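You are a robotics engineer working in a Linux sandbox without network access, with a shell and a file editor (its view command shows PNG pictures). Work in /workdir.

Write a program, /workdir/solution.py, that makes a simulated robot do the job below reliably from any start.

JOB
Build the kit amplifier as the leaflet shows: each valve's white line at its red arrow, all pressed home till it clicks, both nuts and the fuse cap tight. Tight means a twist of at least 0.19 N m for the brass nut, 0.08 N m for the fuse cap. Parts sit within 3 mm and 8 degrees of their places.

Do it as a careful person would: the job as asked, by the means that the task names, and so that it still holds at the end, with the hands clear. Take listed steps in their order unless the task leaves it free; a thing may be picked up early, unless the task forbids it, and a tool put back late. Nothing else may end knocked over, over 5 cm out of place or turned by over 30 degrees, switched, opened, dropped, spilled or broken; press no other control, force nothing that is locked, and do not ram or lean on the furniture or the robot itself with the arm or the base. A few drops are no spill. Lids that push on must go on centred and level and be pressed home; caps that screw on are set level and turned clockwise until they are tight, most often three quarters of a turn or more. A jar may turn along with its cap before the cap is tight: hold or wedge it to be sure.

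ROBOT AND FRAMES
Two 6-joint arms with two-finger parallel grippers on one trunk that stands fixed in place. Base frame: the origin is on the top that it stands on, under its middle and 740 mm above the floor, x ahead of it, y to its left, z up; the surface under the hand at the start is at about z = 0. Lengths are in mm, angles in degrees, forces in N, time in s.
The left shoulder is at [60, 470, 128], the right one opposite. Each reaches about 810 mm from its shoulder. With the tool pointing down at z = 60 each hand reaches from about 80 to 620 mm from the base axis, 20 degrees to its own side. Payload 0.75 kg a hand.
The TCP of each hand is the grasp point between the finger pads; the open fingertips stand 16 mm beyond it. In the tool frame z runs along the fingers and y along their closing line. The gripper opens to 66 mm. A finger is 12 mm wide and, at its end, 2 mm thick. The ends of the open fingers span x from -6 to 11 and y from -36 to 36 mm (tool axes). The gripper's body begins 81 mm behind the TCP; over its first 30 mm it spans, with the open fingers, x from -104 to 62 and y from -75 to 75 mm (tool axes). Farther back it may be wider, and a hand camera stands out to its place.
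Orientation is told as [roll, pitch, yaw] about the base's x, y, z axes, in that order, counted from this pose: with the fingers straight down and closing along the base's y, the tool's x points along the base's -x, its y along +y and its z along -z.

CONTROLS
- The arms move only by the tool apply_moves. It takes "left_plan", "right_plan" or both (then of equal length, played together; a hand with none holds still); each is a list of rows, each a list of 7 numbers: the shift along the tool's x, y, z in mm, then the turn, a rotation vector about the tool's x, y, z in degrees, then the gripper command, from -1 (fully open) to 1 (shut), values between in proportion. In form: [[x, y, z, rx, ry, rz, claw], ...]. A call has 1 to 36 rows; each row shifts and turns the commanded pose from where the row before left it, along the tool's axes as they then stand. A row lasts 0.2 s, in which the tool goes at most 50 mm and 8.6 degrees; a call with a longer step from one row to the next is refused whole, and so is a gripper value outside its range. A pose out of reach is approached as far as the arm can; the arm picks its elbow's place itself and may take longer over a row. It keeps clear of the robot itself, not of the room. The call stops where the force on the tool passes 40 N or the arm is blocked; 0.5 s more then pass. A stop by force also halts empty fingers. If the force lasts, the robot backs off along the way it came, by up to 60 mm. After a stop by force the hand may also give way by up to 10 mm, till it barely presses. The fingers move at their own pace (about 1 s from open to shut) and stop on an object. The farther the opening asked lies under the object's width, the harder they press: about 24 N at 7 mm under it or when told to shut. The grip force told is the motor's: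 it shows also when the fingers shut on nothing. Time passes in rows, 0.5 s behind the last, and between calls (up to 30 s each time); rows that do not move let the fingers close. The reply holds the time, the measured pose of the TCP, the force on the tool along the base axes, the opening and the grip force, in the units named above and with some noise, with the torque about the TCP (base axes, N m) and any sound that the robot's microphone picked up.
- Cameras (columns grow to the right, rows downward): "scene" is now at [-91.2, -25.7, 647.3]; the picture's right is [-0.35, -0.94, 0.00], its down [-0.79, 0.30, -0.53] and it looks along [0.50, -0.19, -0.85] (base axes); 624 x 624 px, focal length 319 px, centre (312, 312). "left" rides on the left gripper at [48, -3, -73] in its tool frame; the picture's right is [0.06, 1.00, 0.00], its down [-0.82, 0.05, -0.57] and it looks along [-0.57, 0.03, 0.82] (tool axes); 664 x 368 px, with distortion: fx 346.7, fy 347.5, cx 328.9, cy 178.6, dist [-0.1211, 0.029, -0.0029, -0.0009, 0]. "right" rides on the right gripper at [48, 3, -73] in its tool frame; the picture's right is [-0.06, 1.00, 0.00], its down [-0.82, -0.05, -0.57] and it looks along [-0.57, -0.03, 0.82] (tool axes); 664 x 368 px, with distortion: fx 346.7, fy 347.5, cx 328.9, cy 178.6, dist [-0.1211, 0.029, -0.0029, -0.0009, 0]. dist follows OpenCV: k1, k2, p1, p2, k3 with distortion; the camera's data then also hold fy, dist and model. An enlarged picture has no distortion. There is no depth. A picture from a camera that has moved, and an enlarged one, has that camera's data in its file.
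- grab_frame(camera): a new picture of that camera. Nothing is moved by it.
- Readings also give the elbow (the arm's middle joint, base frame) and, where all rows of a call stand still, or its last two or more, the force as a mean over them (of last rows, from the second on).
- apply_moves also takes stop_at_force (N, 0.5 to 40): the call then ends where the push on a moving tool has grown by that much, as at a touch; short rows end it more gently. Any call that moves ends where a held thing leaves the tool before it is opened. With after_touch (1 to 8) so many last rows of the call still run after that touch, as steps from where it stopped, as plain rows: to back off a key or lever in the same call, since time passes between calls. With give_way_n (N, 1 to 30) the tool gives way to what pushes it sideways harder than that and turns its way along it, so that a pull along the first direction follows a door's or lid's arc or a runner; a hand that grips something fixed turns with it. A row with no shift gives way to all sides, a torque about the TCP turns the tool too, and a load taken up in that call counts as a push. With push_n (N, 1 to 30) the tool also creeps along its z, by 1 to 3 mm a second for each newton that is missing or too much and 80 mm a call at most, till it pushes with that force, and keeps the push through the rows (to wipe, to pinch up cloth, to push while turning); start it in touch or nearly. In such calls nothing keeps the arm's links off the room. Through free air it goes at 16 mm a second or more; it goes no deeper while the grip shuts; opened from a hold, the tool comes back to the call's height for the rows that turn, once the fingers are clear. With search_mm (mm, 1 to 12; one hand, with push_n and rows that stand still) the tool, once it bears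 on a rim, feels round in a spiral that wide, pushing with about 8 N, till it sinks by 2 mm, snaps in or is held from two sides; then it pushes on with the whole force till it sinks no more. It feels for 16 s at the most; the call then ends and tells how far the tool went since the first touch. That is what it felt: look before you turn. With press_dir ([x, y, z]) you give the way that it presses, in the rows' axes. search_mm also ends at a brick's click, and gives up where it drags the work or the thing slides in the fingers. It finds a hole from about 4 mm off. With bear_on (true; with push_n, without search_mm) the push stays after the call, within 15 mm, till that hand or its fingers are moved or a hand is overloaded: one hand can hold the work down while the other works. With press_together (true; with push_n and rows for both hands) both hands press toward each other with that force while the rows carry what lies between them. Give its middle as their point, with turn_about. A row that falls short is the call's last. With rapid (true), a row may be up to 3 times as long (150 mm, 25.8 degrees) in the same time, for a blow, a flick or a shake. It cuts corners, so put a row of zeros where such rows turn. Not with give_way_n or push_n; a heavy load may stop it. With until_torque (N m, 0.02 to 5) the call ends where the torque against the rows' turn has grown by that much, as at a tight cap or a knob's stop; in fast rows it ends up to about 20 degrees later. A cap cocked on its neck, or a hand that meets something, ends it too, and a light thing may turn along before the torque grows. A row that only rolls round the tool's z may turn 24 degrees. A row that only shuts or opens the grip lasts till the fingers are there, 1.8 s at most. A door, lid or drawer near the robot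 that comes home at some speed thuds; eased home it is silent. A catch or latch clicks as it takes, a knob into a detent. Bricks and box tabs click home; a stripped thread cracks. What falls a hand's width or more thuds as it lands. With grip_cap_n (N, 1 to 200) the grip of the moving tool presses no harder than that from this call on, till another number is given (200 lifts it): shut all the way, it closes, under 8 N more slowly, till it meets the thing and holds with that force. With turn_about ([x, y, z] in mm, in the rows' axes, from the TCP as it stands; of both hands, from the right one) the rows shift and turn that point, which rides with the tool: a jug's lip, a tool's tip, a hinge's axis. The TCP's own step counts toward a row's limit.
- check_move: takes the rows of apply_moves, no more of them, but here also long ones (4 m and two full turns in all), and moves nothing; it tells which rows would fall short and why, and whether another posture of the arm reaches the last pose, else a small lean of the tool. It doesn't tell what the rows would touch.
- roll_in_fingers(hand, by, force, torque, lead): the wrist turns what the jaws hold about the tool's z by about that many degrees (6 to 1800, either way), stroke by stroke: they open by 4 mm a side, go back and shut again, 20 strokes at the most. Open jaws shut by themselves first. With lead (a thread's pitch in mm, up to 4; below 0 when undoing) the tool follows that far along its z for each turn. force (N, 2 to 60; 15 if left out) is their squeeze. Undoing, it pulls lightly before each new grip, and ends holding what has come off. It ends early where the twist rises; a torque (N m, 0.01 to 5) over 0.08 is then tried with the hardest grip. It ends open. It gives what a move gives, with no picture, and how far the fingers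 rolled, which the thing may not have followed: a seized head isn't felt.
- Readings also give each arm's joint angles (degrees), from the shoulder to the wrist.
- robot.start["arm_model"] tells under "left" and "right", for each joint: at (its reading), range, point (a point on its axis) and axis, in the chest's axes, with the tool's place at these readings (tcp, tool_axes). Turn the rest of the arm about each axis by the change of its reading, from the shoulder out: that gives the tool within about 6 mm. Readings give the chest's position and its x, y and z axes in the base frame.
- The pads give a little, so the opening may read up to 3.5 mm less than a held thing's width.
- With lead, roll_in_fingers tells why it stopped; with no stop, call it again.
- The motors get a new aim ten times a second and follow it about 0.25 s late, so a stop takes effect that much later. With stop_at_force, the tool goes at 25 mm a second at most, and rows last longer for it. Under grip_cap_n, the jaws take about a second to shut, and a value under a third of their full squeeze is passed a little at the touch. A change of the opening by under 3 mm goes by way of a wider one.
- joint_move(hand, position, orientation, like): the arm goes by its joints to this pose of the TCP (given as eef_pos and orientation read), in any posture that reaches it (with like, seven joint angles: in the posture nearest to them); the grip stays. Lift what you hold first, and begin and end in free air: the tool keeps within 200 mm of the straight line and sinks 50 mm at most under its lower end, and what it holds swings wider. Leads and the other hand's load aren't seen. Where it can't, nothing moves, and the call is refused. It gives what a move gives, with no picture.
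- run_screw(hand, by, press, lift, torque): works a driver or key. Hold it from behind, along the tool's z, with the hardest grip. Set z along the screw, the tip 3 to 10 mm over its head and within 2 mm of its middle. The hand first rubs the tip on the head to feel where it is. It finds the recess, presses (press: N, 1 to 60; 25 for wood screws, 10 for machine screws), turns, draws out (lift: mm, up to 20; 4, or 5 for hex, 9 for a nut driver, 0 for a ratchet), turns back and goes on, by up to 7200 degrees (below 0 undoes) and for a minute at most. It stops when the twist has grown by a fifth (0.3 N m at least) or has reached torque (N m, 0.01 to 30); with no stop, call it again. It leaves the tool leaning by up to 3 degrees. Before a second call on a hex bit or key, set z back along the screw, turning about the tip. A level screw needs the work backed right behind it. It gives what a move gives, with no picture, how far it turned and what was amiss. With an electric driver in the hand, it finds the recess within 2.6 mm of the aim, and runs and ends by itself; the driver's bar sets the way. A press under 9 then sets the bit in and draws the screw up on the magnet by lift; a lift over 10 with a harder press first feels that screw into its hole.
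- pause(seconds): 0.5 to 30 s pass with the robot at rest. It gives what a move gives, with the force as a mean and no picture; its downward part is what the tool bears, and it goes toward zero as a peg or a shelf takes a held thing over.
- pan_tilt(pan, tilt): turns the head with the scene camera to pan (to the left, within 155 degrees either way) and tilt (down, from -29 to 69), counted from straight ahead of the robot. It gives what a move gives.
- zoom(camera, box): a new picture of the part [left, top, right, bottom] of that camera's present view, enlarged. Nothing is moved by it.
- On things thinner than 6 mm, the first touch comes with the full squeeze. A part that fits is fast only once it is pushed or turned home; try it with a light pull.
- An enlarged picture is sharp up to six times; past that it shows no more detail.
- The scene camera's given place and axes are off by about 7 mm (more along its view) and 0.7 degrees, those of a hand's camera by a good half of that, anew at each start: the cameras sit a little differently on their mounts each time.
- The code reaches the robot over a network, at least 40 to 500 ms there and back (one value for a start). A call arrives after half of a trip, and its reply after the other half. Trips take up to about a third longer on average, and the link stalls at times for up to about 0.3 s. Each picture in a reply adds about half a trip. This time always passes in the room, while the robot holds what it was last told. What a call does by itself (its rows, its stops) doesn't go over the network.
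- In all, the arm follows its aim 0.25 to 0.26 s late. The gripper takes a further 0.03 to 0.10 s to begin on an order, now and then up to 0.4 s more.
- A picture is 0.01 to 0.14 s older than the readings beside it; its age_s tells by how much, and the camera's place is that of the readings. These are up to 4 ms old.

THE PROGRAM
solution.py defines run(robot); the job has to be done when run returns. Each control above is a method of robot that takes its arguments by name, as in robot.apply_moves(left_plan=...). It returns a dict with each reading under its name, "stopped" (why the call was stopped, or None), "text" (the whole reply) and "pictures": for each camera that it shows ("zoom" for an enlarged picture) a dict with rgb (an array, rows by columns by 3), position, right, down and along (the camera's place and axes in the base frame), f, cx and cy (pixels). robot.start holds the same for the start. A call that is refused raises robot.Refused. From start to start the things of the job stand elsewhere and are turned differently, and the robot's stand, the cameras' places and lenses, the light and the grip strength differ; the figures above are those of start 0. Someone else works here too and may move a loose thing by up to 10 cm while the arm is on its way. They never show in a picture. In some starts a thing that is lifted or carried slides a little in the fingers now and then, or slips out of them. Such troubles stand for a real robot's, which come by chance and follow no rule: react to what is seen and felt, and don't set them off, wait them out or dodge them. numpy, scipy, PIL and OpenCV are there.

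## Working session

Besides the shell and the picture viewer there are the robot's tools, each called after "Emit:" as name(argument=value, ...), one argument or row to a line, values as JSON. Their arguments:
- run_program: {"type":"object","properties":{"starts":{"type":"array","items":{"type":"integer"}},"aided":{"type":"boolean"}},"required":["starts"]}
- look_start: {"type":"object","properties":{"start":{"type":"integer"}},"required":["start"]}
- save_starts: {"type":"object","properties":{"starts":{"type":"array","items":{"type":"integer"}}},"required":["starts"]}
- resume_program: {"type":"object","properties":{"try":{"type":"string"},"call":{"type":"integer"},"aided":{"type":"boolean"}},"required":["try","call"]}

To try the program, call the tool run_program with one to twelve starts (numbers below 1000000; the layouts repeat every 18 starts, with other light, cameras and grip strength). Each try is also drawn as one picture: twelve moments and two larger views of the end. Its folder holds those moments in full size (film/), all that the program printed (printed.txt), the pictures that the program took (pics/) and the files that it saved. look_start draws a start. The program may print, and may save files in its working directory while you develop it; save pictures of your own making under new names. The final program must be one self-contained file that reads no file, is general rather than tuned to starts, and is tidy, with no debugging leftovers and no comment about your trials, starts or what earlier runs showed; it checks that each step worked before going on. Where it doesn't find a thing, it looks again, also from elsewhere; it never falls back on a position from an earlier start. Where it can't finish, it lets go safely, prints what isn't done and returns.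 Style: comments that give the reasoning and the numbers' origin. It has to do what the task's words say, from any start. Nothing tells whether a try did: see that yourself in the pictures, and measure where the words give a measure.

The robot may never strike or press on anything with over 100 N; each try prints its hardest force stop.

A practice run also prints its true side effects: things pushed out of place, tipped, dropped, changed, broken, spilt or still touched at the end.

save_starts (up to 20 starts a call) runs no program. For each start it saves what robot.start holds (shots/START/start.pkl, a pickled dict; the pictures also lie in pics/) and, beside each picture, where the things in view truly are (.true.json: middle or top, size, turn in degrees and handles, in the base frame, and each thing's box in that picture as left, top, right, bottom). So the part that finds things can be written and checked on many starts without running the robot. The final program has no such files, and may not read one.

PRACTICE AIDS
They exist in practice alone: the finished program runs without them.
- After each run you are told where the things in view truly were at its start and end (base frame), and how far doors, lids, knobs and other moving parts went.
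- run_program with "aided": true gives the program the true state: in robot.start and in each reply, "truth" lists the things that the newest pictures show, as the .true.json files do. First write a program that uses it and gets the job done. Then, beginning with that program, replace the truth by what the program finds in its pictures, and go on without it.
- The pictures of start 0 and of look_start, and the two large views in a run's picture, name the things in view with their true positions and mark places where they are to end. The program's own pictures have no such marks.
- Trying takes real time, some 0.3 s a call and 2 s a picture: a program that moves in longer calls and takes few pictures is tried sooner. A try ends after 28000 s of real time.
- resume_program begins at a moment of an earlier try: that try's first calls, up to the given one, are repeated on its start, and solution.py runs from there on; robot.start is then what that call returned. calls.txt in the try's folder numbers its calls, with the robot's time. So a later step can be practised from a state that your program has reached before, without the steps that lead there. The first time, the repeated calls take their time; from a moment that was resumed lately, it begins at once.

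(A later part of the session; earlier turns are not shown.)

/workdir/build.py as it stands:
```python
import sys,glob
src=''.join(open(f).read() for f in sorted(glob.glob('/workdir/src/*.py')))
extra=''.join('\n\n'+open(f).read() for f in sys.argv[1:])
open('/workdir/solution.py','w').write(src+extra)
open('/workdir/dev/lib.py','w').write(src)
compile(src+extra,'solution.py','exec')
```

```bash
cd /workdir; cat src/80_job.py
```

```text
# ---------------------------------------------------------------------------------------------
# The job
# ---------------------------------------------------------------------------------------------

def steps():
    """The leaflet's steps in their order: a kind of part and its places."""
    listed = [(TRANSFORMER, STUDS, 50, [108]), (NUT, STUDS, 99.8, [108]),
              (CAPACITOR, CAPACITOR_SOCKETS, 50.5, [58.7]), (RECTIFIER, [RECTIFIER_SOCKET], 50.5, [60.7]),
              (SMALL_VALVE, SMALL_SOCKETS, 50.5, [57.7]), (SHIELD, SMALL_SOCKETS, 50, [108, 57.7]),
              (POWER_VALVE, POWER_SOCKETS, 50.5, [60.7]), (FUSE, [FUSE_HOLDER], 54, [68]),
              (FUSE_CAP, [FUSE_HOLDER], 63, [86, 68]), (JEWEL, [LAMP], 51.5, [59.7]), (KNOB, SHAFTS, 53, [64.3])]
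    return [Step(kind, [Place(kind, at, foot, rims) for at in places]) for kind, places, foot, rims in listed]


class Step:
    """The places still to be filled with a kind of part, and the mounted parts that are still to
    be screwed down or pressed home."""

    def __init__(self, kind, places):
        self.kind, self.places, self.slack = kind, places, []

    @property
    def done(self):
        return not self.places and not self.slack


class Job:
    def __init__(self, robot):
        self.bench, self.steps, self.mishaps = Bench(robot), steps(), (Trouble, robot.Refused)

    def build(self):
        self.bench.calibrate()
        self.bench.survey()
        for step in self.steps:
            self.bench.whim, troubles, upset = 0.0, 0, False
            while not step.done:
                try:
                    if upset:
                        self.recover(step)
                    upset = False
                    self.advance(step)
                except self.mishaps as trouble:
                    print(f"{step.kind.name}: {trouble}")
                    self.bench.whim, troubles, upset = troubles, troubles + 1, True
                    if troubles > 7:
                        return

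    def withdraw(self):
        """Leaves both hands empty and out of the way, and tells what isn't done."""
        left = [step for step in self.steps if not step.done]
        for arm in self.bench.arms:
            for _ in range(3):
                try:
                    if left:
                        self.empty(arm, left[0])
                    self.bench.park(arm)
                    break
                except self.mishaps as trouble:
                    print(f"{arm.name} hand: {trouble}")
        for step in left:
            print(f"Not done: {step.kind.name}")

    def advance(self, step):
        """Makes a mounted part fast, or else mounts the next."""
        bench, kind = self.bench, step.kind
        if step.slack:
            self.make_fast(step.slack[0], step)
        else:
            if not any(part.kind is kind for part in bench.loose):
                bench.search(kind)
            parts = [part for part in bench.loose if part.kind is kind]
            part, place, way = Planner(bench, kind).choose(parts, step.places)
            self.deliver(part, place, way)
            step.places.remove(place)
            # A shield can rock its valve loose unheard, since only a call's last sound is told.
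            covered = [other for other in bench.mounted if other.kind is SMALL_VALVE
                       and kind is SHIELD and length((other.seat - part.seat)[:2, 3]) < 1]
            if kind in THREADS or kind in LATCHED and not part.clicked:
                step.slack += covered + [part]
            step.slack += covered
        for arm in bench.arms if not step.slack else ():
            # What has popped isn't told, so all that stood near is pressed, the shields first.
            near = [part for part in bench.parts() if part in bench.mounted and part.kind in LATCHED
                    and any(length((part.centre - at)[:2]) < 70 for at in arm.pops)]
            step.slack += sorted(near, key=lambda part: part.kind is not SHIELD)
            arm.pops = []

    def make_fast(self, part, step):
        """Screws a mounted part down or presses it home, with the hand that does so best."""
        bench = self.bench
        bench.parts()
        planner = Planner(bench, part.kind)
        plan = planner.stroke if part.kind in THREADS else planner.prod
        (cost, *how), arm = min(((plan(arm, part), arm) for arm in bench.arms), key=lambda way: way[0][0])
        if cost > 100:
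            raise Trouble(f"no hand can get at the {part.kind.name}")
        if part.kind in THREADS:
            height, seated = 0.0, Handler(bench, arm).tighten(part, *how)
        else:
            height = Handler(bench, arm).press_home(part, *how)
            seated = part.clicked or height < 3 and (part.kind not in KEYED or part.kind is not step.kind)
        if not seated and part.kind is not step.kind:
            raise Trouble(f"the {part.kind.name} has come out")
        step.slack.pop(0)
        if not seated:
            # It is gone, stands on a rim, or its key is turned: it has to be put in anew.
            bench.mounted.remove(part)
            bench.loose.append(Part(part.kind, lifted(part.pose, height)))
            bench.lost[part.kind] = part.centre
            step.places.append(part.place)
            raise Trouble(f"the {part.kind.name} is not seated")

    def deliver(self, part, place, way):
        """Takes a part to its place, by way of the table where it needs another hand or grasp."""
        bench, kind = self.bench, part.kind
        for _ in range(6):
            if np.isinf(way[0]):
                raise Trouble("no hand can get at it")
            _, arm, grasp, opening, _ = way
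            handler = Handler(bench, arm)
            if handler.pick(part, grasp, opening):
                if kind in BASES and angle(arm.hold[:3, 2], -EZ) < 50:
                    handler.find_line()
                way = Planner(bench, kind).best(part, place, [arm], part.marked or kind not in KEYED)
                if np.isinf(way[0]):
                    raise Trouble("there is nowhere to take it")
                if way[4] is None:
                    return handler.mount(place)
                handler.set_down(way[4])
            way = Planner(bench, kind).best(part, place, bench.arms)
        raise Trouble("no grasp suits its place")

    def recover(self, step):
        """Empties the hands and maps the table anew."""
        for arm in self.bench.arms:
            self.empty(arm, step)
        self.bench.survey()

    def empty(self, arm, step):
        """Puts down what a hand still holds, and draws the open hand back."""
        bench, handler, part = self.bench, Handler(self.bench, arm), arm.load
        if part and handler.holds():
            arm.rise(20)
            way = Planner(bench, part.kind).best(part, step.places[0], [arm], direct=False)
            if np.isfinite(way[0]):
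                return handler.set_down(way[4])
            # With nowhere to take it, it is at least lowered till it bears on something.
            for _ in range(2):
                arm.press(4, 25)
        if part:
            bench.loose.remove(part)
            bench.lost[part.kind], arm.load = handler.held[:3, 3], None
        if arm.claw == 1:
            arm.jaws(arm.width + 14)
            arm.line(backed(arm.pose, 35), 9)


def run(robot):
    job = Job(robot)
    try:
        job.build()
    except job.mishaps as trouble:
        print(f"Stopping: {trouble}")
    job.withdraw()
```

```bash
cd /workdir; python3 build.py dev/hooks.py; rm -rf tmp/src_r23; cp -r src tmp/src_r23; df -h /workdir | tail -1
```

```text
/dev/vda        252G  4.8G   77G   6% /
```

Emit:
run_program(
  starts=[72,73,74,75,76,77,78,80,82,83,84,86],
  aided=true,
)

```text
start 72: the program ran to its end; ended at 2473 s after 1329 calls; force stops 0; side effects: none; picture: runs/023_start72/film.png
truly, at the start (base frame, mm): amplifier chassis middle [218.0, -177.0, 54.0], turned 2.0 degrees; output transformer middle [380.0, 12.0, 22.0], turned -87.0 degrees; output transformer middle [463.0, 98.0, 22.0], turned 137.0 degrees; fuse middle [310.0, -571.0, 20.0], turned -90.0 degrees; brass nut middle [249.0, -5.0, 7.0], turned 37.0 degrees; brass nut middle [121.0, 102.0, 7.0], turned 0.0 degrees; plug-in capacitor middle [493.0, 181.0, 29.0], turned -5.0 degrees; plug-in capacitor middle [156.0, -23.0, 29.0], turned -178.0 degrees; rectifier valve middle [435.0, -365.0, 51.0], turned 53.0 degrees; small valve middle [306.0, -335.0, 29.0], turned 123.0 degrees; small valve middle [358.0, -514.0, 19.0], turned -20.0 degrees; valve shield middle [363.0, -315.0, 24.0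], turned 83.0 degrees; valve shield middle [176.0, -310.0, 24.0], turned 86.0 degrees; power valve middle [452.0, -422.0, 48.0], turned 0.0 degrees; power valve middle [518.0, -609.0, 48.0], turned 44.0 degrees; fuse cap middle [207.0, -534.0, 15.0], turned -130.0 degrees
truly, at the end (base frame, mm): amplifier chassis middle [218.0, -177.0, 54.0], turned 2.0 degrees; output transformer middle [329.0, -115.0, 72.0], turned 56.0 degrees; output transformer middle [103.0, -123.0, 72.0], turned 91.0 degrees; fuse middle [335.0, -241.0, 70.0], turned 173.0 degrees; brass nut middle [329.0, -115.0, 100.0], turned -175.0 degrees; brass nut middle [103.0, -123.0, 100.0], turned -94.0 degrees; plug-in capacitor middle [163.0, -117.0, 80.0], turned -92.0 degrees; plug-in capacitor middle [270.0, -113.0, 81.0], turned 29.0 degrees; rectifier valve middle [216.0, -121.0, 102.0], turned 2.0 degrees; small valve middle [183.0, -186.0, 80.0], turned 2.0 degrees; small valve middle [253.0, -184.0, 80.0], turned 1.0 degrees; valve shield middle [183.0, -186.0, 74.0], turned 174.0 degrees; valve shield middle [253.0, -184.0, 74.0], turned -35.0 degrees; power valve middle [118.0, -192.0, 99.0], turned 1.0 degrees; power valve middle [318.0, -186.0, 99.0], turned 1.0 degrees; fuse cap middle [335.0, -241.0, 75.0], turned 43.0 degrees
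capacitor: the capacitor stands askew
real 4585 cpu 148 sim 2473 calls 1329 began 03:13 rss 465

start 73: the program ran to its end; ended at 1820 s after 1019 calls; force stops 0; side effects: none; picture: runs/023_start73/film.png
truly, at the start (base frame, mm): amplifier chassis middle [215.0, -124.0, 54.0], turned -79.0 degrees; output transformer middle [374.0, 290.0, 22.0], turned 96.0 degrees; output transformer middle [444.0, 17.0, 22.0], turned -101.0 degrees; fuse middle [310.0, -471.0, 20.0], turned -90.0 degrees; brass nut middle [129.0, 82.0, 7.0], turned -86.0 degrees; brass nut middle [140.0, 129.0, 7.0], turned 63.0 degrees; plug-in capacitor middle [447.0, 134.0, 29.0], turned -46.0 degrees; plug-in capacitor middle [518.0, 143.0, 29.0], turned 120.0 degrees; rectifier valve middle [479.0, -404.0, 18.0], turned 107.0 degrees; small valve middle [279.0, -357.0, 29.0], turned -63.0 degrees; small valve middle [310.0, -405.0, 37.0], turned -60.0 degrees; valve shield middle [405.0, -135.0, 24.0], turned -105.0 degrees; valve shield middle [332.0, -569.0, 24.0], turned 45.0 degrees; power valve middle [388.0, -244.0, 48.0], turned -3.0 degrees; power valve middle [395.0, -471.0, 53.0], turned -125.0 degrees; fuse cap middle [201.0, -396.0, 15.0], turned -47.0 degrees
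truly, at the end (base frame, mm): amplifier chassis middle [215.0, -124.0, 54.0], turned -79.0 degrees; output transformer middle [251.0, -3.0, 72.0], turned 165.0 degrees; output transformer middle [294.0, -223.0, 72.0], turned 20.0 degrees; fuse middle [73.0, -269.0, 3.0], turned -9.0 degrees; brass nut middle [293.0, -224.0, 100.0], turned -24.0 degrees; brass nut middle [251.0, -2.0, 100.0], turned -93.0 degrees; plug-in capacitor middle [286.0, -164.0, 80.0], turned 15.0 degrees; plug-in capacitor middle [268.0, -60.0, 81.0], turned 152.0 degrees; rectifier valve middle [270.0, -113.0, 102.0], turned -79.0 degrees; small valve middle [201.0, -91.0, 80.0], turned -77.0 degrees; small valve middle [214.0, -160.0, 80.0], turned -78.0 degrees; valve shield middle [201.0, -91.0, 74.0], turned 56.0 degrees; valve shield middle [214.0, -160.0, 74.0], turned -8.0 degrees; power valve middle [185.0, -28.0, 99.0], turned -79.0 degrees; power valve middle [222.0, -224.0, 99.0], turned -78.0 degrees; fuse cap middle [201.0, -396.0, 15.0], turned -47.0 degrees
capacitor: the capacitor stands askew
rectifier valve: stopped in row 8 (right hand): the held thing left the tool; the commanded pose is now the measured one
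rectifier valve: out of reach
valve shield: the valve shield has swung in the fingers
fuse: the fuse does not go home
fuse: the fuse is not where it was seen
fuse: the fuse is not where it was seen
fuse: the fuse is not where it was seen
fuse: no hand can get at it
fuse: no hand can get at it
fuse: no hand can get at it
fuse: no hand can get at it
Not done: fuse
Not done: fuse cap
Not done: lamp lens
Not done: pointer knob
real 3463 cpu 261 sim 1783 calls 1019 began 03:13 rss 516

start 74: the program ran to its end; ended at 1997 s after 1237 calls; force stops 0; side effects: none; picture: runs/023_start74/film.png
truly, at the start (base frame, mm): amplifier chassis middle [310.0, -20.0, 54.0], turned -90.0 degrees; output transformer middle [376.0, 278.0, 22.0], turned -59.0 degrees; output transformer middle [113.0, 209.0, 22.0], turned 153.0 degrees; fuse middle [310.0, -371.0, 20.0], turned -90.0 degrees; brass nut middle [65.0, 111.0, 7.0], turned 123.0 degrees; brass nut middle [262.0, 213.0, 7.0], turned 99.0 degrees; plug-in capacitor middle [144.0, -84.0, 29.0], turned 170.0 degrees; plug-in capacitor middle [242.0, 329.0, 29.0], turned -170.0 degrees; rectifier valve middle [322.0, -277.0, 33.0], turned 65.0 degrees; small valve middle [310.0, -239.0, 37.0], turned -110.0 degrees; small valve middle [249.0, -389.0, 11.0], turned 71.0 degrees; valve shield middle [128.0, -188.0, 24.0], turned 150.0 degrees; valve shield middle [491.0, -212.0, 24.0], turned 40.0 degrees; power valve middle [517.0, -281.0, 48.0], turned -46.0 degrees; power valve middle [536.0, -388.0, 48.0], turned 64.0 degrees; fuse cap middle [138.0, -238.0, 15.0], turned -160.0 degrees
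truly, at the end (base frame, mm): amplifier chassis middle [310.0, -20.0, 54.0], turned -90.0 degrees; output transformer middle [369.0, -132.0, 72.0], turned 71.0 degrees; output transformer middle [369.0, 93.0, 72.0], turned -130.0 degrees; brass nut middle [368.0, -133.0, 100.0], turned 118.0 degrees; brass nut middle [368.0, 93.0, 100.0], turned 139.0 degrees; plug-in capacitor middle [372.0, -73.0, 80.0], turned -59.0 degrees; plug-in capacitor middle [372.0, 32.0, 81.0], turned 152.0 degrees; rectifier valve middle [366.0, -20.0, 102.0], turned -90.0 degrees; small valve middle [302.0, -55.0, 80.0], turned -90.0 degrees; small valve middle [302.0, 15.0, 80.0], turned -90.0 degrees; valve shield middle [302.0, -55.0, 74.0], turned 100.0 degrees; valve shield middle [302.0, 15.0, 74.0], turned 50.0 degrees; power valve middle [298.0, -120.0, 99.0], turned -90.0 degrees; power valve middle [298.0, 80.0, 99.0], turned -89.0 degrees; fuse cap middle [242.0, -135.0, 75.0], turned -176.0 degrees; pointer knob middle [244.0, 10.0, 63.0], turned -91.0 degrees
valve shield: the valve shield has swung in the fingers
real 3696 cpu 184 sim 1996 calls 1237 began 03:14 rss 476

start 75: the program ran to its end; ended at 1693 s after 1038 calls; force stops 0; side effects: none; picture: runs/023_start75/film.png
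truly, at the start (base frame, mm): amplifier chassis middle [310.0, -20.0, 54.0], turned -90.0 degrees; output transformer middle [509.0, 338.0, 22.0], turned -163.0 degrees; output transformer middle [63.0, 165.0, 22.0], turned -34.0 degrees; brass nut middle [113.0, 34.0, 7.0], turned -71.0 degrees; brass nut middle [173.0, 163.0, 7.0], turned -39.0 degrees; plug-in capacitor middle [159.0, 212.0, 29.0], turned 13.0 degrees; plug-in capacitor middle [102.0, 255.0, 29.0], turned 73.0 degrees; rectifier valve middle [447.0, -355.0, 51.0], turned 40.0 degrees; small valve middle [356.0, -199.0, 10.0], turned 78.0 degrees; small valve middle [310.0, -305.0, 37.0], turned -60.0 degrees; valve shield middle [237.0, -240.0, 24.0], turned -137.0 degrees; valve shield middle [395.0, -465.0, 24.0], turned -176.0 degrees; power valve middle [560.0, -259.0, 48.0], turned -20.0 degrees; power valve middle [476.0, -469.0, 48.0], turned 108.0 degrees; fuse cap middle [151.0, -246.0, 15.0], turned -22.0 degrees; pointer knob middle [385.0, 196.0, 10.0], turned -158.0 degrees
truly, at the end (base frame, mm): amplifier chassis middle [310.0, -20.0, 54.0], turned -90.0 degrees; output transformer middle [368.0, 93.0, 72.0], turned 8.0 degrees; output transformer middle [369.0, -132.0, 72.0], turned 159.0 degrees; brass nut middle [368.0, -133.0, 100.0], turned 33.0 degrees; brass nut middle [368.0, 93.0, 100.0], turned -151.0 degrees; plug-in capacitor middle [372.0, 33.0, 80.0], turned -17.0 degrees; plug-in capacitor middle [372.0, -72.0, 80.0], turned 12.0 degrees; rectifier valve middle [366.0, -20.0, 102.0], turned -90.0 degrees; small valve middle [302.0, 15.0, 80.0], turned -90.0 degrees; small valve middle [302.0, -55.0, 80.0], turned -90.0 degrees; valve shield middle [302.0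, -55.0, 74.0], turned 172.0 degrees; valve shield middle [302.0, 15.0, 74.0], turned 67.0 degrees; power valve middle [298.0, 80.0, 99.0], turned -90.0 degrees; power valve middle [298.0, -120.0, 99.0], turned -90.0 degrees; fuse cap middle [242.0, -135.0, 75.0], turned -100.0 degrees; pointer knob middle [244.0, -50.0, 63.0], turned -95.0 degrees
transformer: the transformer is not where it was seen
real 3262 cpu 155 sim 1693 calls 1038 began 03:14 rss 494

start 76: the program ran to its end; ended at 1890 s after 1148 calls; force stops 0; side effects: none; picture: runs/023_start76/film.png
truly, at the start (base frame, mm): amplifier chassis middle [267.0, -21.0, 54.0], turned -87.0 degrees; output transformer middle [150.0, 235.0, 22.0], turned 34.0 degrees; output transformer middle [273.0, 344.0, 22.0], turned -172.0 degrees; brass nut middle [119.0, 55.0, 7.0], turned 57.0 degrees; brass nut middle [182.0, 322.0, 7.0], turned 150.0 degrees; plug-in capacitor middle [93.0, -94.0, 29.0], turned -128.0 degrees; plug-in capacitor middle [321.0, 193.0, 29.0], turned -64.0 degrees; rectifier valve middle [440.0, -292.0, 18.0], turned 91.0 degrees; small valve middle [260.0, -239.0, 37.0], turned -110.0 degrees; small valve middle [260.0, -305.0, 37.0], turned -60.0 degrees; valve shield middle [408.0, 9.0, 24.0], turned 56.0 degrees; valve shield middle [228.0, -448.0, 24.0], turned -38.0 degrees; power valve middle [345.0, -239.0, 53.0], turned -65.0 degrees; power valve middle [185.0, -347.0, 48.0], turned 69.0 degrees; fuse cap middle [-9.0, -243.0, 15.0], turned -33.0 degrees; pointer knob middle [335.0, 277.0, 10.0], turned 149.0 degrees
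truly, at the end (base frame, mm): amplifier chassis middle [267.0, -21.0, 54.0], turned -87.0 degrees; output transformer middle [319.0, 95.0, 72.0], turned -93.0 degrees; output transformer middle [331.0, -130.0, 72.0], turned 47.0 degrees; brass nut middle [331.0, -131.0, 100.0], turned 138.0 degrees; brass nut middle [319.0, 95.0, 100.0], turned 13.0 degrees; plug-in capacitor middle [331.0, -70.0, 80.0], turned -165.0 degrees; plug-in capacitor middle [326.0, 36.0, 80.0], turned 159.0 degrees; rectifier valve middle [323.0, -18.0, 102.0], turned -86.0 degrees; small valve middle [257.0, 13.0, 80.0], turned -87.0 degrees; small valve middle [261.0, -56.0, 80.0], turned -86.0 degrees; valve shield middle [257.0, 13.0, 74.0], turned 100.0 degrees; valve shield middle [261.0, -56.0, 74.0], turned -113.0 degrees; power valve middle [260.0, -122.0, 99.0], turned -86.0 degrees; power valve middle [250.0, 78.0, 99.0], turned -87.0 degrees; fuse cap middle [205.0, -140.0, 75.0], turned -168.0 degrees; pointer knob middle [199.0, 5.0, 63.0], turned -84.0 degrees
real 3607 cpu 131 sim 1890 calls 1148 began 03:14 rss 381

start 77: the program ran to its end; ended at 2044 s after 1276 calls; force stops 0; side effects: none; picture: runs/023_start77/film.png
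truly, at the start (base frame, mm): amplifier chassis middle [267.0, -23.0, 54.0], turned -16.0 degrees; output transformer middle [376.0, 413.0, 22.0], turned 87.0 degrees; output transformer middle [498.0, 314.0, 22.0], turned -55.0 degrees; brass nut middle [105.0, 147.0, 7.0], turned 110.0 degrees; brass nut middle [25.0, 256.0, 7.0], turned -73.0 degrees; plug-in capacitor middle [370.0, 202.0, 29.0], turned 106.0 degrees; plug-in capacitor middle [504.0, 180.0, 29.0], turned 114.0 degrees; rectifier valve middle [434.0, -320.0, 51.0], turned -172.0 degrees; small valve middle [283.0, -183.0, 10.0], turned 99.0 degrees; small valve middle [358.0, -329.0, 19.0], turned 50.0 degrees; valve shield middle [207.0, -496.0, 24.0], turned -101.0 degrees; valve shield middle [48.0, -275.0, 24.0], turned -87.0 degrees; power valve middle [344.0, -177.0, 15.0], turned -121.0 degrees; power valve middle [490.0, -450.0, 48.0], turned -53.0 degrees; fuse cap middle [194.0, -290.0, 15.0], turned -13.0 degrees; pointer knob middle [364.0, 283.0, 10.0], turned -137.0 degrees
truly, at the end (base frame, mm): amplifier chassis middle [267.0, -23.0, 54.0], turned -16.0 degrees; output transformer middle [173.0, 62.0, 72.0], turned 168.0 degrees; output transformer middle [392.0, 2.0, 72.0], turned -82.0 degrees; brass nut middle [391.0, 2.0, 100.0], turned 19.0 degrees; brass nut middle [173.0, 63.0, 100.0], turned 26.0 degrees; plug-in capacitor middle [232.0, 50.0, 80.0], turned 179.0 degrees; plug-in capacitor middle [334.0, 21.0, 80.0], turned 47.0 degrees; rectifier valve middle [282.0, 31.0, 102.0], turned -16.0 degrees; small valve middle [231.0, -22.0, 80.0], turned -16.0 degrees; small valve middle [298.0, -40.0, 80.0], turned -13.0 degrees; valve shield middle [298.0, -40.0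, 74.0], turned 103.0 degrees; valve shield middle [231.0, -22.0, 74.0], turned -45.0 degrees; power valve middle [167.0, -8.0, 99.0], turned -16.0 degrees; power valve middle [360.0, -62.0, 99.0], turned -15.0 degrees; fuse cap middle [359.0, -120.0, 75.0], turned 150.0 degrees; pointer knob middle [278.0, -95.0, 63.0], turned -14.0 degrees
real 3793 cpu 176 sim 2044 calls 1276 began 03:13 rss 379

start 78: the program ran to its end; ended at 2000 s after 1160 calls; force stops 0; side effects: none; picture: runs/023_start78/film.png
truly, at the start (base frame, mm): amplifier chassis middle [250.0, -67.0, 54.0], turned -88.0 degrees; output transformer middle [424.0, 224.0, 22.0], turned 126.0 degrees; output transformer middle [330.0, 169.0, 22.0], turned -29.0 degrees; brass nut middle [169.0, 138.0, 7.0], turned 31.0 degrees; brass nut middle [169.0, 232.0, 7.0], turned 28.0 degrees; plug-in capacitor middle [399.0, 94.0, 29.0], turned -31.0 degrees; plug-in capacitor middle [89.0, 130.0, 29.0], turned 55.0 degrees; rectifier valve middle [498.0, -351.0, 51.0], turned 13.0 degrees; small valve middle [260.0, -289.0, 37.0], turned -110.0 degrees; small valve middle [308.0, -379.0, 19.0], turned -120.0 degrees; valve shield middle [146.0, -369.0, 24.0], turned -102.0 degrees; valve shield middle [4.0, -130.0, 24.0], turned -120.0 degrees; power valve middle [412.0, -335.0, 48.0], turned 58.0 degrees; power valve middle [296.0, -501.0, 48.0], turned -153.0 degrees; fuse cap middle [209.0, -486.0, 15.0], turned -76.0 degrees; pointer knob middle [89.0, 326.0, 10.0], turned 43.0 degrees
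truly, at the end (base frame, mm): amplifier chassis middle [250.0, -67.0, 54.0], turned -88.0 degrees; output transformer middle [313.0, -177.0, 72.0], turned 178.0 degrees; output transformer middle [304.0, 48.0, 72.0], turned 32.0 degrees; brass nut middle [313.0, -178.0, 100.0], turned -75.0 degrees; brass nut middle [304.0, 48.0, 100.0], turned 57.0 degrees; plug-in capacitor middle [310.0, -13.0, 81.0], turned -60.0 degrees; plug-in capacitor middle [314.0, -118.0, 81.0], turned 102.0 degrees; rectifier valve middle [306.0, -65.0, 102.0], turned -88.0 degrees; small valve middle [244.0, -102.0, 80.0], turned -88.0 degrees; small valve middle [241.0, -32.0, 80.0], turned -87.0 degrees; valve shield middle [244.0, -102.0, 74.0], turned -98.0 degrees; valve shield middle [241.0, -32.0, 74.0], turned 162.0 degrees; power valve middle [242.0, -167.0, 99.0], turned -88.0 degrees; power valve middle [234.0, 32.0, 99.0], turned -88.0 degrees; fuse cap middle [187.0, -185.0, 75.0], turned -19.0 degrees; pointer knob middle [186.0, -100.0, 63.0], turned -93.0 degrees
transformer: stopped in row 8 (right hand): the held thing left the tool; the commanded pose is now the measured one
real 3752 cpu 149 sim 1999 calls 1160 began 03:14 rss 474

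start 80: the program ran to its end; ended at 2178 s after 1210 calls; force stops 0; side effects: none; picture: runs/023_start80/film.png
truly, at the start (base frame, mm): amplifier chassis middle [333.0, -22.0, 54.0], turned -92.0 degrees; output transformer middle [103.0, 87.0, 22.0], turned 35.0 degrees; output transformer middle [387.0, 202.0, 22.0], turned 96.0 degrees; fuse middle [310.0, -371.0, 20.0], turned -90.0 degrees; brass nut middle [181.0, 75.0, 7.0], turned 20.0 degrees; brass nut middle [68.0, 212.0, 7.0], turned 92.0 degrees; plug-in capacitor middle [408.0, 330.0, 29.0], turned -147.0 degrees; plug-in capacitor middle [162.0, 338.0, 14.0], turned -155.0 degrees; rectifier valve middle [497.0, -326.0, 51.0], turned 0.0 degrees; small valve middle [310.0, -239.0, 37.0], turned -110.0 degrees; small valve middle [364.0, -314.0, 29.0], turned -146.0 degrees; valve shield middle [139.0, -28.0, 24.0], turned 173.0 degrees; valve shield middle [266.0, -435.0, 24.0], turned -157.0 degrees; power valve middle [395.0, -239.0, 53.0], turned -65.0 degrees; power valve middle [432.0, -408.0, 48.0], turned 96.0 degrees; fuse cap middle [156.0, -364.0, 15.0], turned -104.0 degrees
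truly, at the end (base frame, mm): amplifier chassis middle [333.0, -22.0, 54.0], turned -92.0 degrees; output transformer middle [389.0, -136.0, 72.0], turned -147.0 degrees; output transformer middle [395.0, 89.0, 72.0], turned -29.0 degrees; brass nut middle [388.0, -137.0, 100.0], turned -116.0 degrees; brass nut middle [394.0, 89.0, 100.0], turned -54.0 degrees; plug-in capacitor middle [397.0, 29.0, 80.0], turned 167.0 degrees; plug-in capacitor middle [394.0, -77.0, 81.0], turned 54.0 degrees; rectifier valve middle [389.0, -24.0, 102.0], turned -91.0 degrees; small valve middle [326.0, 13.0, 80.0], turned -92.0 degrees; small valve middle [324.0, -57.0, 80.0], turned -90.0 degrees; valve shield middle [326.0, 13.0, 74.0], turned 179.0 degrees; valve shield middle [324.0, -57.0, 74.0], turned 31.0 degrees; power valve middle [324.0, 78.0, 99.0], turned -91.0 degrees; power valve middle [319.0, -122.0, 99.0], turned -91.0 degrees; fuse cap middle [262.0, -135.0, 75.0], turned -120.0 degrees; pointer knob middle [266.0, -51.0, 63.0], turned -89.0 degrees
pointer knob: no clear way
real 4040 cpu 146 sim 2178 calls 1210 began 03:14 rss 478

start 82: the program ran to its end; ended at 2002 s after 1277 calls; force stops 0; side effects: none; picture: runs/023_start82/film.png
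truly, at the start (base frame, mm): amplifier chassis middle [285.0, -74.0, 54.0], turned -99.0 degrees; output transformer middle [370.0, 245.0, 22.0], turned 110.0 degrees; output transformer middle [298.0, 392.0, 22.0], turned 79.0 degrees; brass nut middle [113.0, 119.0, 7.0], turned -152.0 degrees; brass nut middle [4.0, 167.0, 7.0], turned 58.0 degrees; plug-in capacitor middle [203.0, 267.0, 29.0], turned -124.0 degrees; plug-in capacitor middle [509.0, 138.0, 29.0], turned 14.0 degrees; rectifier valve middle [345.0, -355.0, 57.0], turned -75.0 degrees; small valve middle [260.0, -289.0, 37.0], turned -110.0 degrees; small valve middle [105.0, -238.0, 29.0], turned -79.0 degrees; valve shield middle [89.0, -360.0, 24.0], turned -140.0 degrees; valve shield middle [298.0, -480.0, 24.0], turned -113.0 degrees; power valve middle [410.0, -309.0, 48.0], turned -6.0 degrees; power valve middle [457.0, -437.0, 48.0], turned 33.0 degrees; fuse cap middle [178.0, -389.0, 15.0], turned 78.0 degrees; pointer knob middle [395.0, 162.0, 10.0], turned 22.0 degrees
truly, at the end (base frame, mm): amplifier chassis middle [285.0, -74.0, 54.0], turned -99.0 degrees; output transformer middle [360.0, 29.0, 72.0], turned -30.0 degrees; output transformer middle [325.0, -194.0, 72.0], turned 115.0 degrees; brass nut middle [325.0, -194.0, 100.0], turned -158.0 degrees; brass nut middle [360.0, 29.0, 100.0], turned -74.0 degrees; plug-in capacitor middle [338.0, -135.0, 80.0], turned -22.0 degrees; plug-in capacitor middle [354.0, -31.0, 80.0], turned -23.0 degrees; rectifier valve middle [341.0, -82.0, 102.0], turned -98.0 degrees; small valve middle [272.0, -107.0, 80.0], turned -101.0 degrees; small valve middle [283.0, -38.0, 80.0], turned -97.0 degrees; valve shield middle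 [283.0, -38.0, 74.0], turned 131.0 degrees; valve shield middle [272.0, -107.0, 74.0], turned 59.0 degrees; power valve middle [258.0, -171.0, 99.0], turned -99.0 degrees; power valve middle [289.0, 27.0, 99.0], turned -99.0 degrees; fuse cap middle [200.0, -177.0, 75.0], turned 61.0 degrees; pointer knob middle [225.0, -34.0, 63.0], turned -100.0 degrees
transformer: the transformer is not where it was seen
pointer knob: no grasp suits its place
pointer knob: no grasp suits its place
real 3671 cpu 140 sim 2001 calls 1277 began 03:13 rss 508

start 83: the program did not end by itself; ended at 1106 s after 687 calls; force stops 0; side effects: none; picture: runs/023_start83/film.png
truly, at the start (base frame, mm): amplifier chassis middle [211.0, -126.0, 54.0], turned 86.0 degrees; output transformer middle [409.0, 33.0, 22.0], turned -64.0 degrees; output transformer middle [393.0, 125.0, 22.0], turned -128.0 degrees; fuse middle [310.0, -471.0, 20.0], turned -90.0 degrees; brass nut middle [70.0, 78.0, 7.0], turned 91.0 degrees; brass nut middle [118.0, 84.0, 7.0], turned 149.0 degrees; plug-in capacitor middle [113.0, 230.0, 29.0], turned 74.0 degrees; plug-in capacitor middle [334.0, 303.0, 29.0], turned 43.0 degrees; rectifier valve middle [395.0, -405.0, 57.0], turned -75.0 degrees; small valve middle [253.0, -333.0, 29.0], turned 68.0 degrees; small valve middle [349.0, -447.0, 10.0], turned -161.0 degrees; valve shield middle [366.0, -200.0, 24.0], turned -133.0 degrees; valve shield middle [433.0, -238.0, 24.0], turned -70.0 degrees; power valve middle [395.0, -339.0, 53.0], turned -65.0 degrees; power valve middle [565.0, -407.0, 48.0], turned -93.0 degrees; fuse cap middle [135.0, -575.0, 15.0], turned 28.0 degrees
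truly, at the end (base frame, mm): amplifier chassis middle [211.0, -126.0, 54.0], turned 86.0 degrees; output transformer middle [145.0, -234.0, 72.0], turned -51.0 degrees; output transformer middle [162.0, -9.0, 72.0], turned 137.0 degrees; fuse middle [310.0, -471.0, 20.0], turned -90.0 degrees; brass nut middle [145.0, -234.0, 100.0], turned 123.0 degrees; brass nut middle [162.0, -9.0, 100.0], turned 104.0 degrees; plug-in capacitor middle [145.0, -174.0, 80.0], turned -139.0 degrees; plug-in capacitor middle [154.0, -69.0, 80.0], turned 9.0 degrees; rectifier valve middle [155.0, -122.0, 102.0], turned 86.0 degrees; small valve middle [222.0, -92.0, 80.0], turned 87.0 degrees; small valve middle [216.0, -161.0, 80.0], turned 87.0 degrees; valve shield middle [366.0, -200.0, 24.0], turned -133.0 degrees; valve shield middle [25.0, -167.0, 14.0], turned -128.0 degrees; power valve middle [395.0, -339.0, 53.0], turned -65.0 degrees; power valve middle [565.0, -407.0, 48.0], turned -93.0 degrees; fuse cap middle [135.0, -575.0, 15.0], turned 28.0 degrees
valve shield: the valve shield is not where it was seen
valve shield: the valve shield has swung in the fingers

start 84: the program ran to its end; ended at 2035 s after 1250 calls; force stops 0; side effects: none; picture: runs/023_start84/film.png
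truly, at the start (base frame, mm): amplifier chassis middle [219.0, -170.0, 54.0], turned -178.0 degrees; output transformer middle [406.0, 74.0, 22.0], turned -143.0 degrees; output transformer middle [332.0, 302.0, 22.0], turned -27.0 degrees; brass nut middle [193.0, 79.0, 7.0], turned 59.0 degrees; brass nut middle [91.0, 201.0, 7.0], turned -21.0 degrees; plug-in capacitor middle [387.0, -31.0, 29.0], turned 77.0 degrees; plug-in capacitor middle [108.0, 252.0, 29.0], turned -77.0 degrees; rectifier valve middle [483.0, -382.0, 18.0], turned -71.0 degrees; small valve middle [416.0, -252.0, 29.0], turned -166.0 degrees; small valve middle [310.0, -405.0, 37.0], turned -60.0 degrees; valve shield middle [320.0, 9.0, 24.0], turned -107.0 degrees; valve shield middle [179.0, -354.0, 24.0], turned 52.0 degrees; power valve middle [493.0, -330.0, 15.0], turned -92.0 degrees; power valve middle [435.0, -478.0, 48.0], turned -117.0 degrees; fuse cap middle [179.0, -445.0, 15.0], turned 178.0 degrees; pointer knob middle [399.0, 258.0, 10.0], turned -166.0 degrees
truly, at the end (base frame, mm): amplifier chassis middle [218.0, -170.0, 54.0], turned -178.0 degrees; output transformer middle [108.0, -232.0, 72.0], turned 120.0 degrees; output transformer middle [334.0, -223.0, 72.0], turned -3.0 degrees; brass nut middle [334.0, -223.0, 100.0], turned 146.0 degrees; brass nut middle [108.0, -233.0, 100.0], turned -53.0 degrees; plug-in capacitor middle [274.0, -230.0, 81.0], turned -150.0 degrees; plug-in capacitor middle [168.0, -234.0, 80.0], turned -165.0 degrees; rectifier valve middle [221.0, -226.0, 102.0], turned -177.0 degrees; small valve middle [253.0, -160.0, 80.0], turned -176.0 degrees; small valve middle [183.0, -163.0, 80.0], turned -177.0 degrees; valve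 shield middle [253.0, -160.0, 74.0], turned 85.0 degrees; valve shield middle [183.0, -163.0, 74.0], turned 4.0 degrees; power valve middle [318.0, -154.0, 99.0], turned -177.0 degrees; power valve middle [118.0, -162.0, 99.0], turned -178.0 degrees; fuse cap middle [101.0, -107.0, 75.0], turned -175.0 degrees; pointer knob middle [186.0, -105.0, 63.0], turned -179.0 degrees
transformer: the transformer is not where it was seen
real 3740 cpu 187 sim 2035 calls 1250 began 03:14 rss 499

start 86: the program did not end by itself; ended at 919 s after 583 calls; force stops 0; side effects: none; picture: runs/023_start86/film.png
truly, at the start (base frame, mm): amplifier chassis middle [310.0, -70.0, 54.0], turned -90.0 degrees; output transformer middle [123.0, -109.0, 22.0], turned 43.0 degrees; output transformer middle [414.0, 222.0, 22.0], turned -45.0 degrees; brass nut middle [109.0, -19.0, 7.0], turned 168.0 degrees; brass nut middle [186.0, 162.0, 7.0], turned -63.0 degrees; plug-in capacitor middle [120.0, 116.0, 29.0], turned -69.0 degrees; plug-in capacitor middle [92.0, 175.0, 29.0], turned -84.0 degrees; rectifier valve middle [546.0, -289.0, 51.0], turned 102.0 degrees; small valve middle [310.0, -289.0, 37.0], turned -110.0 degrees; small valve middle [310.0, -355.0, 37.0], turned -60.0 degrees; valve shield middle [230.0, -522.0, 24.0], turned -7.0 degrees; valve shield middle [168.0, -329.0, 24.0], turned -151.0 degrees; power valve middle [359.0, -272.0, 48.0], turned -117.0 degrees; power valve middle [466.0, -480.0, 48.0], turned 115.0 degrees; fuse cap middle [173.0, -413.0, 15.0], turned 48.0 degrees; pointer knob middle [212.0, 231.0, 10.0], turned -84.0 degrees
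truly, at the end (base frame, mm): amplifier chassis middle [310.0, -70.0, 54.0], turned -90.0 degrees; output transformer middle [368.0, -182.0, 72.0], turned 164.0 degrees; output transformer middle [368.0, 42.0, 72.0], turned -165.0 degrees; fuse middle [310.0, -421.0, 20.0], turned -90.0 degrees; brass nut middle [368.0, -183.0, 100.0], turned -98.0 degrees; brass nut middle [368.0, 43.0, 100.0], turned 111.0 degrees; plug-in capacitor middle [372.0, -123.0, 80.0], turned -19.0 degrees; plug-in capacitor middle [374.0, -19.0, 81.0], turned -52.0 degrees; rectifier valve middle [546.0, -289.0, 51.0], turned 102.0 degrees; small valve middle [310.0, -289.0, 37.0], turned -110.0 degrees; small valve middle [310.0, -355.0, 37.0], turned -60.0 degrees; valve shield middle [230.0, -522.0, 24.0], turned -7.0 degrees; valve shield middle [168.0, -329.0, 24.0], turned -151.0 degrees; power valve middle [359.0, -272.0, 48.0], turned -117.0 degrees; power valve middle [466.0, -480.0, 48.0], turned 115.0 degrees; fuse cap middle [173.0, -413.0, 15.0], turned 48.0 degrees
capacitor: the capacitor stands askew
```

```bash
cd /workdir
for s in 83 86; do ls -la runs/023_start$s | head -20; tail -5 runs/023_start$s/log.txt; cat runs/023_start$s/printed.txt | tail -5; tail -3 runs/023_start$s/calls.txt; done; dmesg 2>/dev/null | tail -10
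```

```text
total 1252
drwxr-xr-x  4 agent agent    4096 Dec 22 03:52 .
drwxr-xr-x 84 agent agent    4096 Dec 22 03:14 ..
-rw-r--r--  1 agent agent   15664 Jan  1  1970 calls.txt
drwxr-xr-x  2 agent agent    4096 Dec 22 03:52 film
-rw-r--r--  1 agent agent 1046635 Jan  1  1970 film.png
-rw-r--r--  1 agent agent   22695 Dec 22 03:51 log.txt
drwxr-xr-x  2 agent agent   12288 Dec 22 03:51 pics
-rw-r--r--  1 agent agent     112 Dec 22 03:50 printed.txt
-rw-r--r--  1 agent agent  140769 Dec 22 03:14 solution.py
-rw-r--r--  1 agent agent    5105 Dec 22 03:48 state645.pkl
-rw-r--r--  1 agent agent    5106 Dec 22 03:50 state669.pkl
1078.7 #670 SET DOWN [  15. -155.    0.]
1086.0 #672    look check_hold 0.51 moved(tool) [-0.2  2.4 -0.1] turn 0.7 w 25.7 true-mine [10.7 -4.9  6.5] yaw -61 tilt 42 z [15.0, 76.0]
1090.5 #674      dip(2) -2.5 miss [ 1.4 -0.9]  F [-1.7, 3.8, -0.2] [-0.03, -0.07, -0.13] w 25.7 
1093.7 #676 SURVEY
1103.1 #679    chassis scene sup 0.78 hits 307 [ 0.   0.1 -0.1  0.   0.   0. ]  () 
valve shield: the valve shield is not where it was seen
valve shield: the valve shield has swung in the fingers
685 1105.7 s zoom
686 1105.8 s zoom
687 1105.9 s zoom
total 1228
drwxr-xr-x  4 agent agent    4096 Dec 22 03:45 .
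drwxr-xr-x 84 agent agent    4096 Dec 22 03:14 ..
-rw-r--r--  1 agent agent   13391 Jan  1  1970 calls.txt
drwxr-xr-x  2 agent agent    4096 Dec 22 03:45 film
-rw-r--r--  1 agent agent 1051742 Jan  1  1970 film.png
-rw-r--r--  1 agent agent   14540 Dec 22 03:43 log.txt
drwxr-xr-x  2 agent agent    4096 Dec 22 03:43 pics
-rw-r--r--  1 agent agent      38 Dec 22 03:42 printed.txt
-rw-r--r--  1 agent agent  140769 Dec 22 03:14 solution.py
-rw-r--r--  1 agent agent    5105 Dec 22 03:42 state572.pkl
 910.6 #572    look confirm 0.61 moved(tool) [-4.2  0.5  1. ] turn 0.5 w 45.7 true-mine [-0.6  1.6  1.5] yaw 38 tilt 5 z [51.0, 111.0]
 910.6 #572 TROUBLE the capacitor stands askew ['confirm', 'mount', 'deliver', 'advance', 'build']
 910.6 #572 RECOVER
 910.6 #572 SURVEY
 915.8 #575    chassis scene sup 0.85 hits 469 [-0.  -0.1 -0.2  0.  -0.  -0. ]  () 
capacitor: the capacitor stands askew
581 918.5 s zoom
582 918.7 s zoom
583 918.9 s zoom
```

```bash
cd /workdir; for s in 72 73 74 75 76 77 78 80 82 83 84 86; do echo == $s; grep -E "TROUBLE|REFUSED" runs/023_start$s/log.txt | cut -c1-170; done
```

```text
== 72
 948.7 #534 TROUBLE the capacitor stands askew ['confirm', 'mount', 'deliver', 'advance', 'build']
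== 73
 848.5 #515 TROUBLE the capacitor stands askew ['confirm', 'mount', 'deliver', 'advance', 'build']
1041.9 #611 TROUBLE stopped in row 8 (right hand): the held thing left the tool; the commanded pose is now the measured one ['follow', 'travel', 'set_down', 'deliver', 'a
1044.0 #613 TROUBLE out of reach ['reach', 'line', 'empty', 'recover', 'build']
1288.6 #744 TROUBLE the valve shield has swung in the fingers ['mount', 'deliver', 'advance', 'build', 'run']
1619.9 #910 TROUBLE the fuse does not go home ['mount', 'deliver', 'advance', 'build', 'run']
1682.6 #938 TROUBLE the fuse is not where it was seen ['locate', 'pick', 'deliver', 'advance', 'build']
1732.5 #959 TROUBLE the fuse is not where it was seen ['locate', 'pick', 'deliver', 'advance', 'build']
1773.8 #977 TROUBLE the fuse is not where it was seen ['locate', 'pick', 'deliver', 'advance', 'build']
1783.2 #988 TROUBLE no hand can get at it ['deliver', 'advance', 'build', 'run', 'run']
1783.2 #998 TROUBLE no hand can get at it ['deliver', 'advance', 'build', 'run', 'run']
1783.2 #1008 TROUBLE no hand can get at it ['deliver', 'advance', 'build', 'run', 'run']
1783.2 #1018 TROUBLE no hand can get at it ['deliver', 'advance', 'build', 'run', 'run']
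== 74
1187.0 #742 TROUBLE the valve shield has swung in the fingers ['mount', 'deliver', 'advance', 'build', 'run']
== 75
 172.8 #83 TROUBLE the transformer is not where it was seen ['locate', 'pick', 'deliver', 'advance', 'build']
== 76
== 77
== 78
 185.6 #85 TROUBLE stopped in row 8 (right hand): the held thing left the tool; the commanded pose is now the measured one ['follow', 'travel', 'mount', 'deliver', 'advan
== 80
2089.8 #1162 TROUBLE no clear way ['route', 'travel', 'mount', 'deliver', 'advance']
== 82
  82.5 #42 TROUBLE the transformer is not where it was seen ['locate', 'pick', 'deliver', 'advance', 'build']
1924.3 #1213 TROUBLE no grasp suits its place ['deliver', 'advance', 'build', 'run', 'run']
1950.5 #1242 TROUBLE no grasp suits its place ['deliver', 'advance', 'build', 'run', 'run']
== 83
1030.2 #645 TROUBLE the valve shield is not where it was seen ['locate', 'pick', 'deliver', 'advance', 'build']
1075.2 #669 TROUBLE the valve shield has swung in the fingers ['mount', 'deliver', 'advance', 'build', 'run']
== 84
 122.6 #56 TROUBLE the transformer is not where it was seen ['locate', 'pick', 'deliver', 'advance', 'build']
== 86
 910.6 #572 TROUBLE the capacitor stands askew ['confirm', 'mount', 'deliver', 'advance', 'build']
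```

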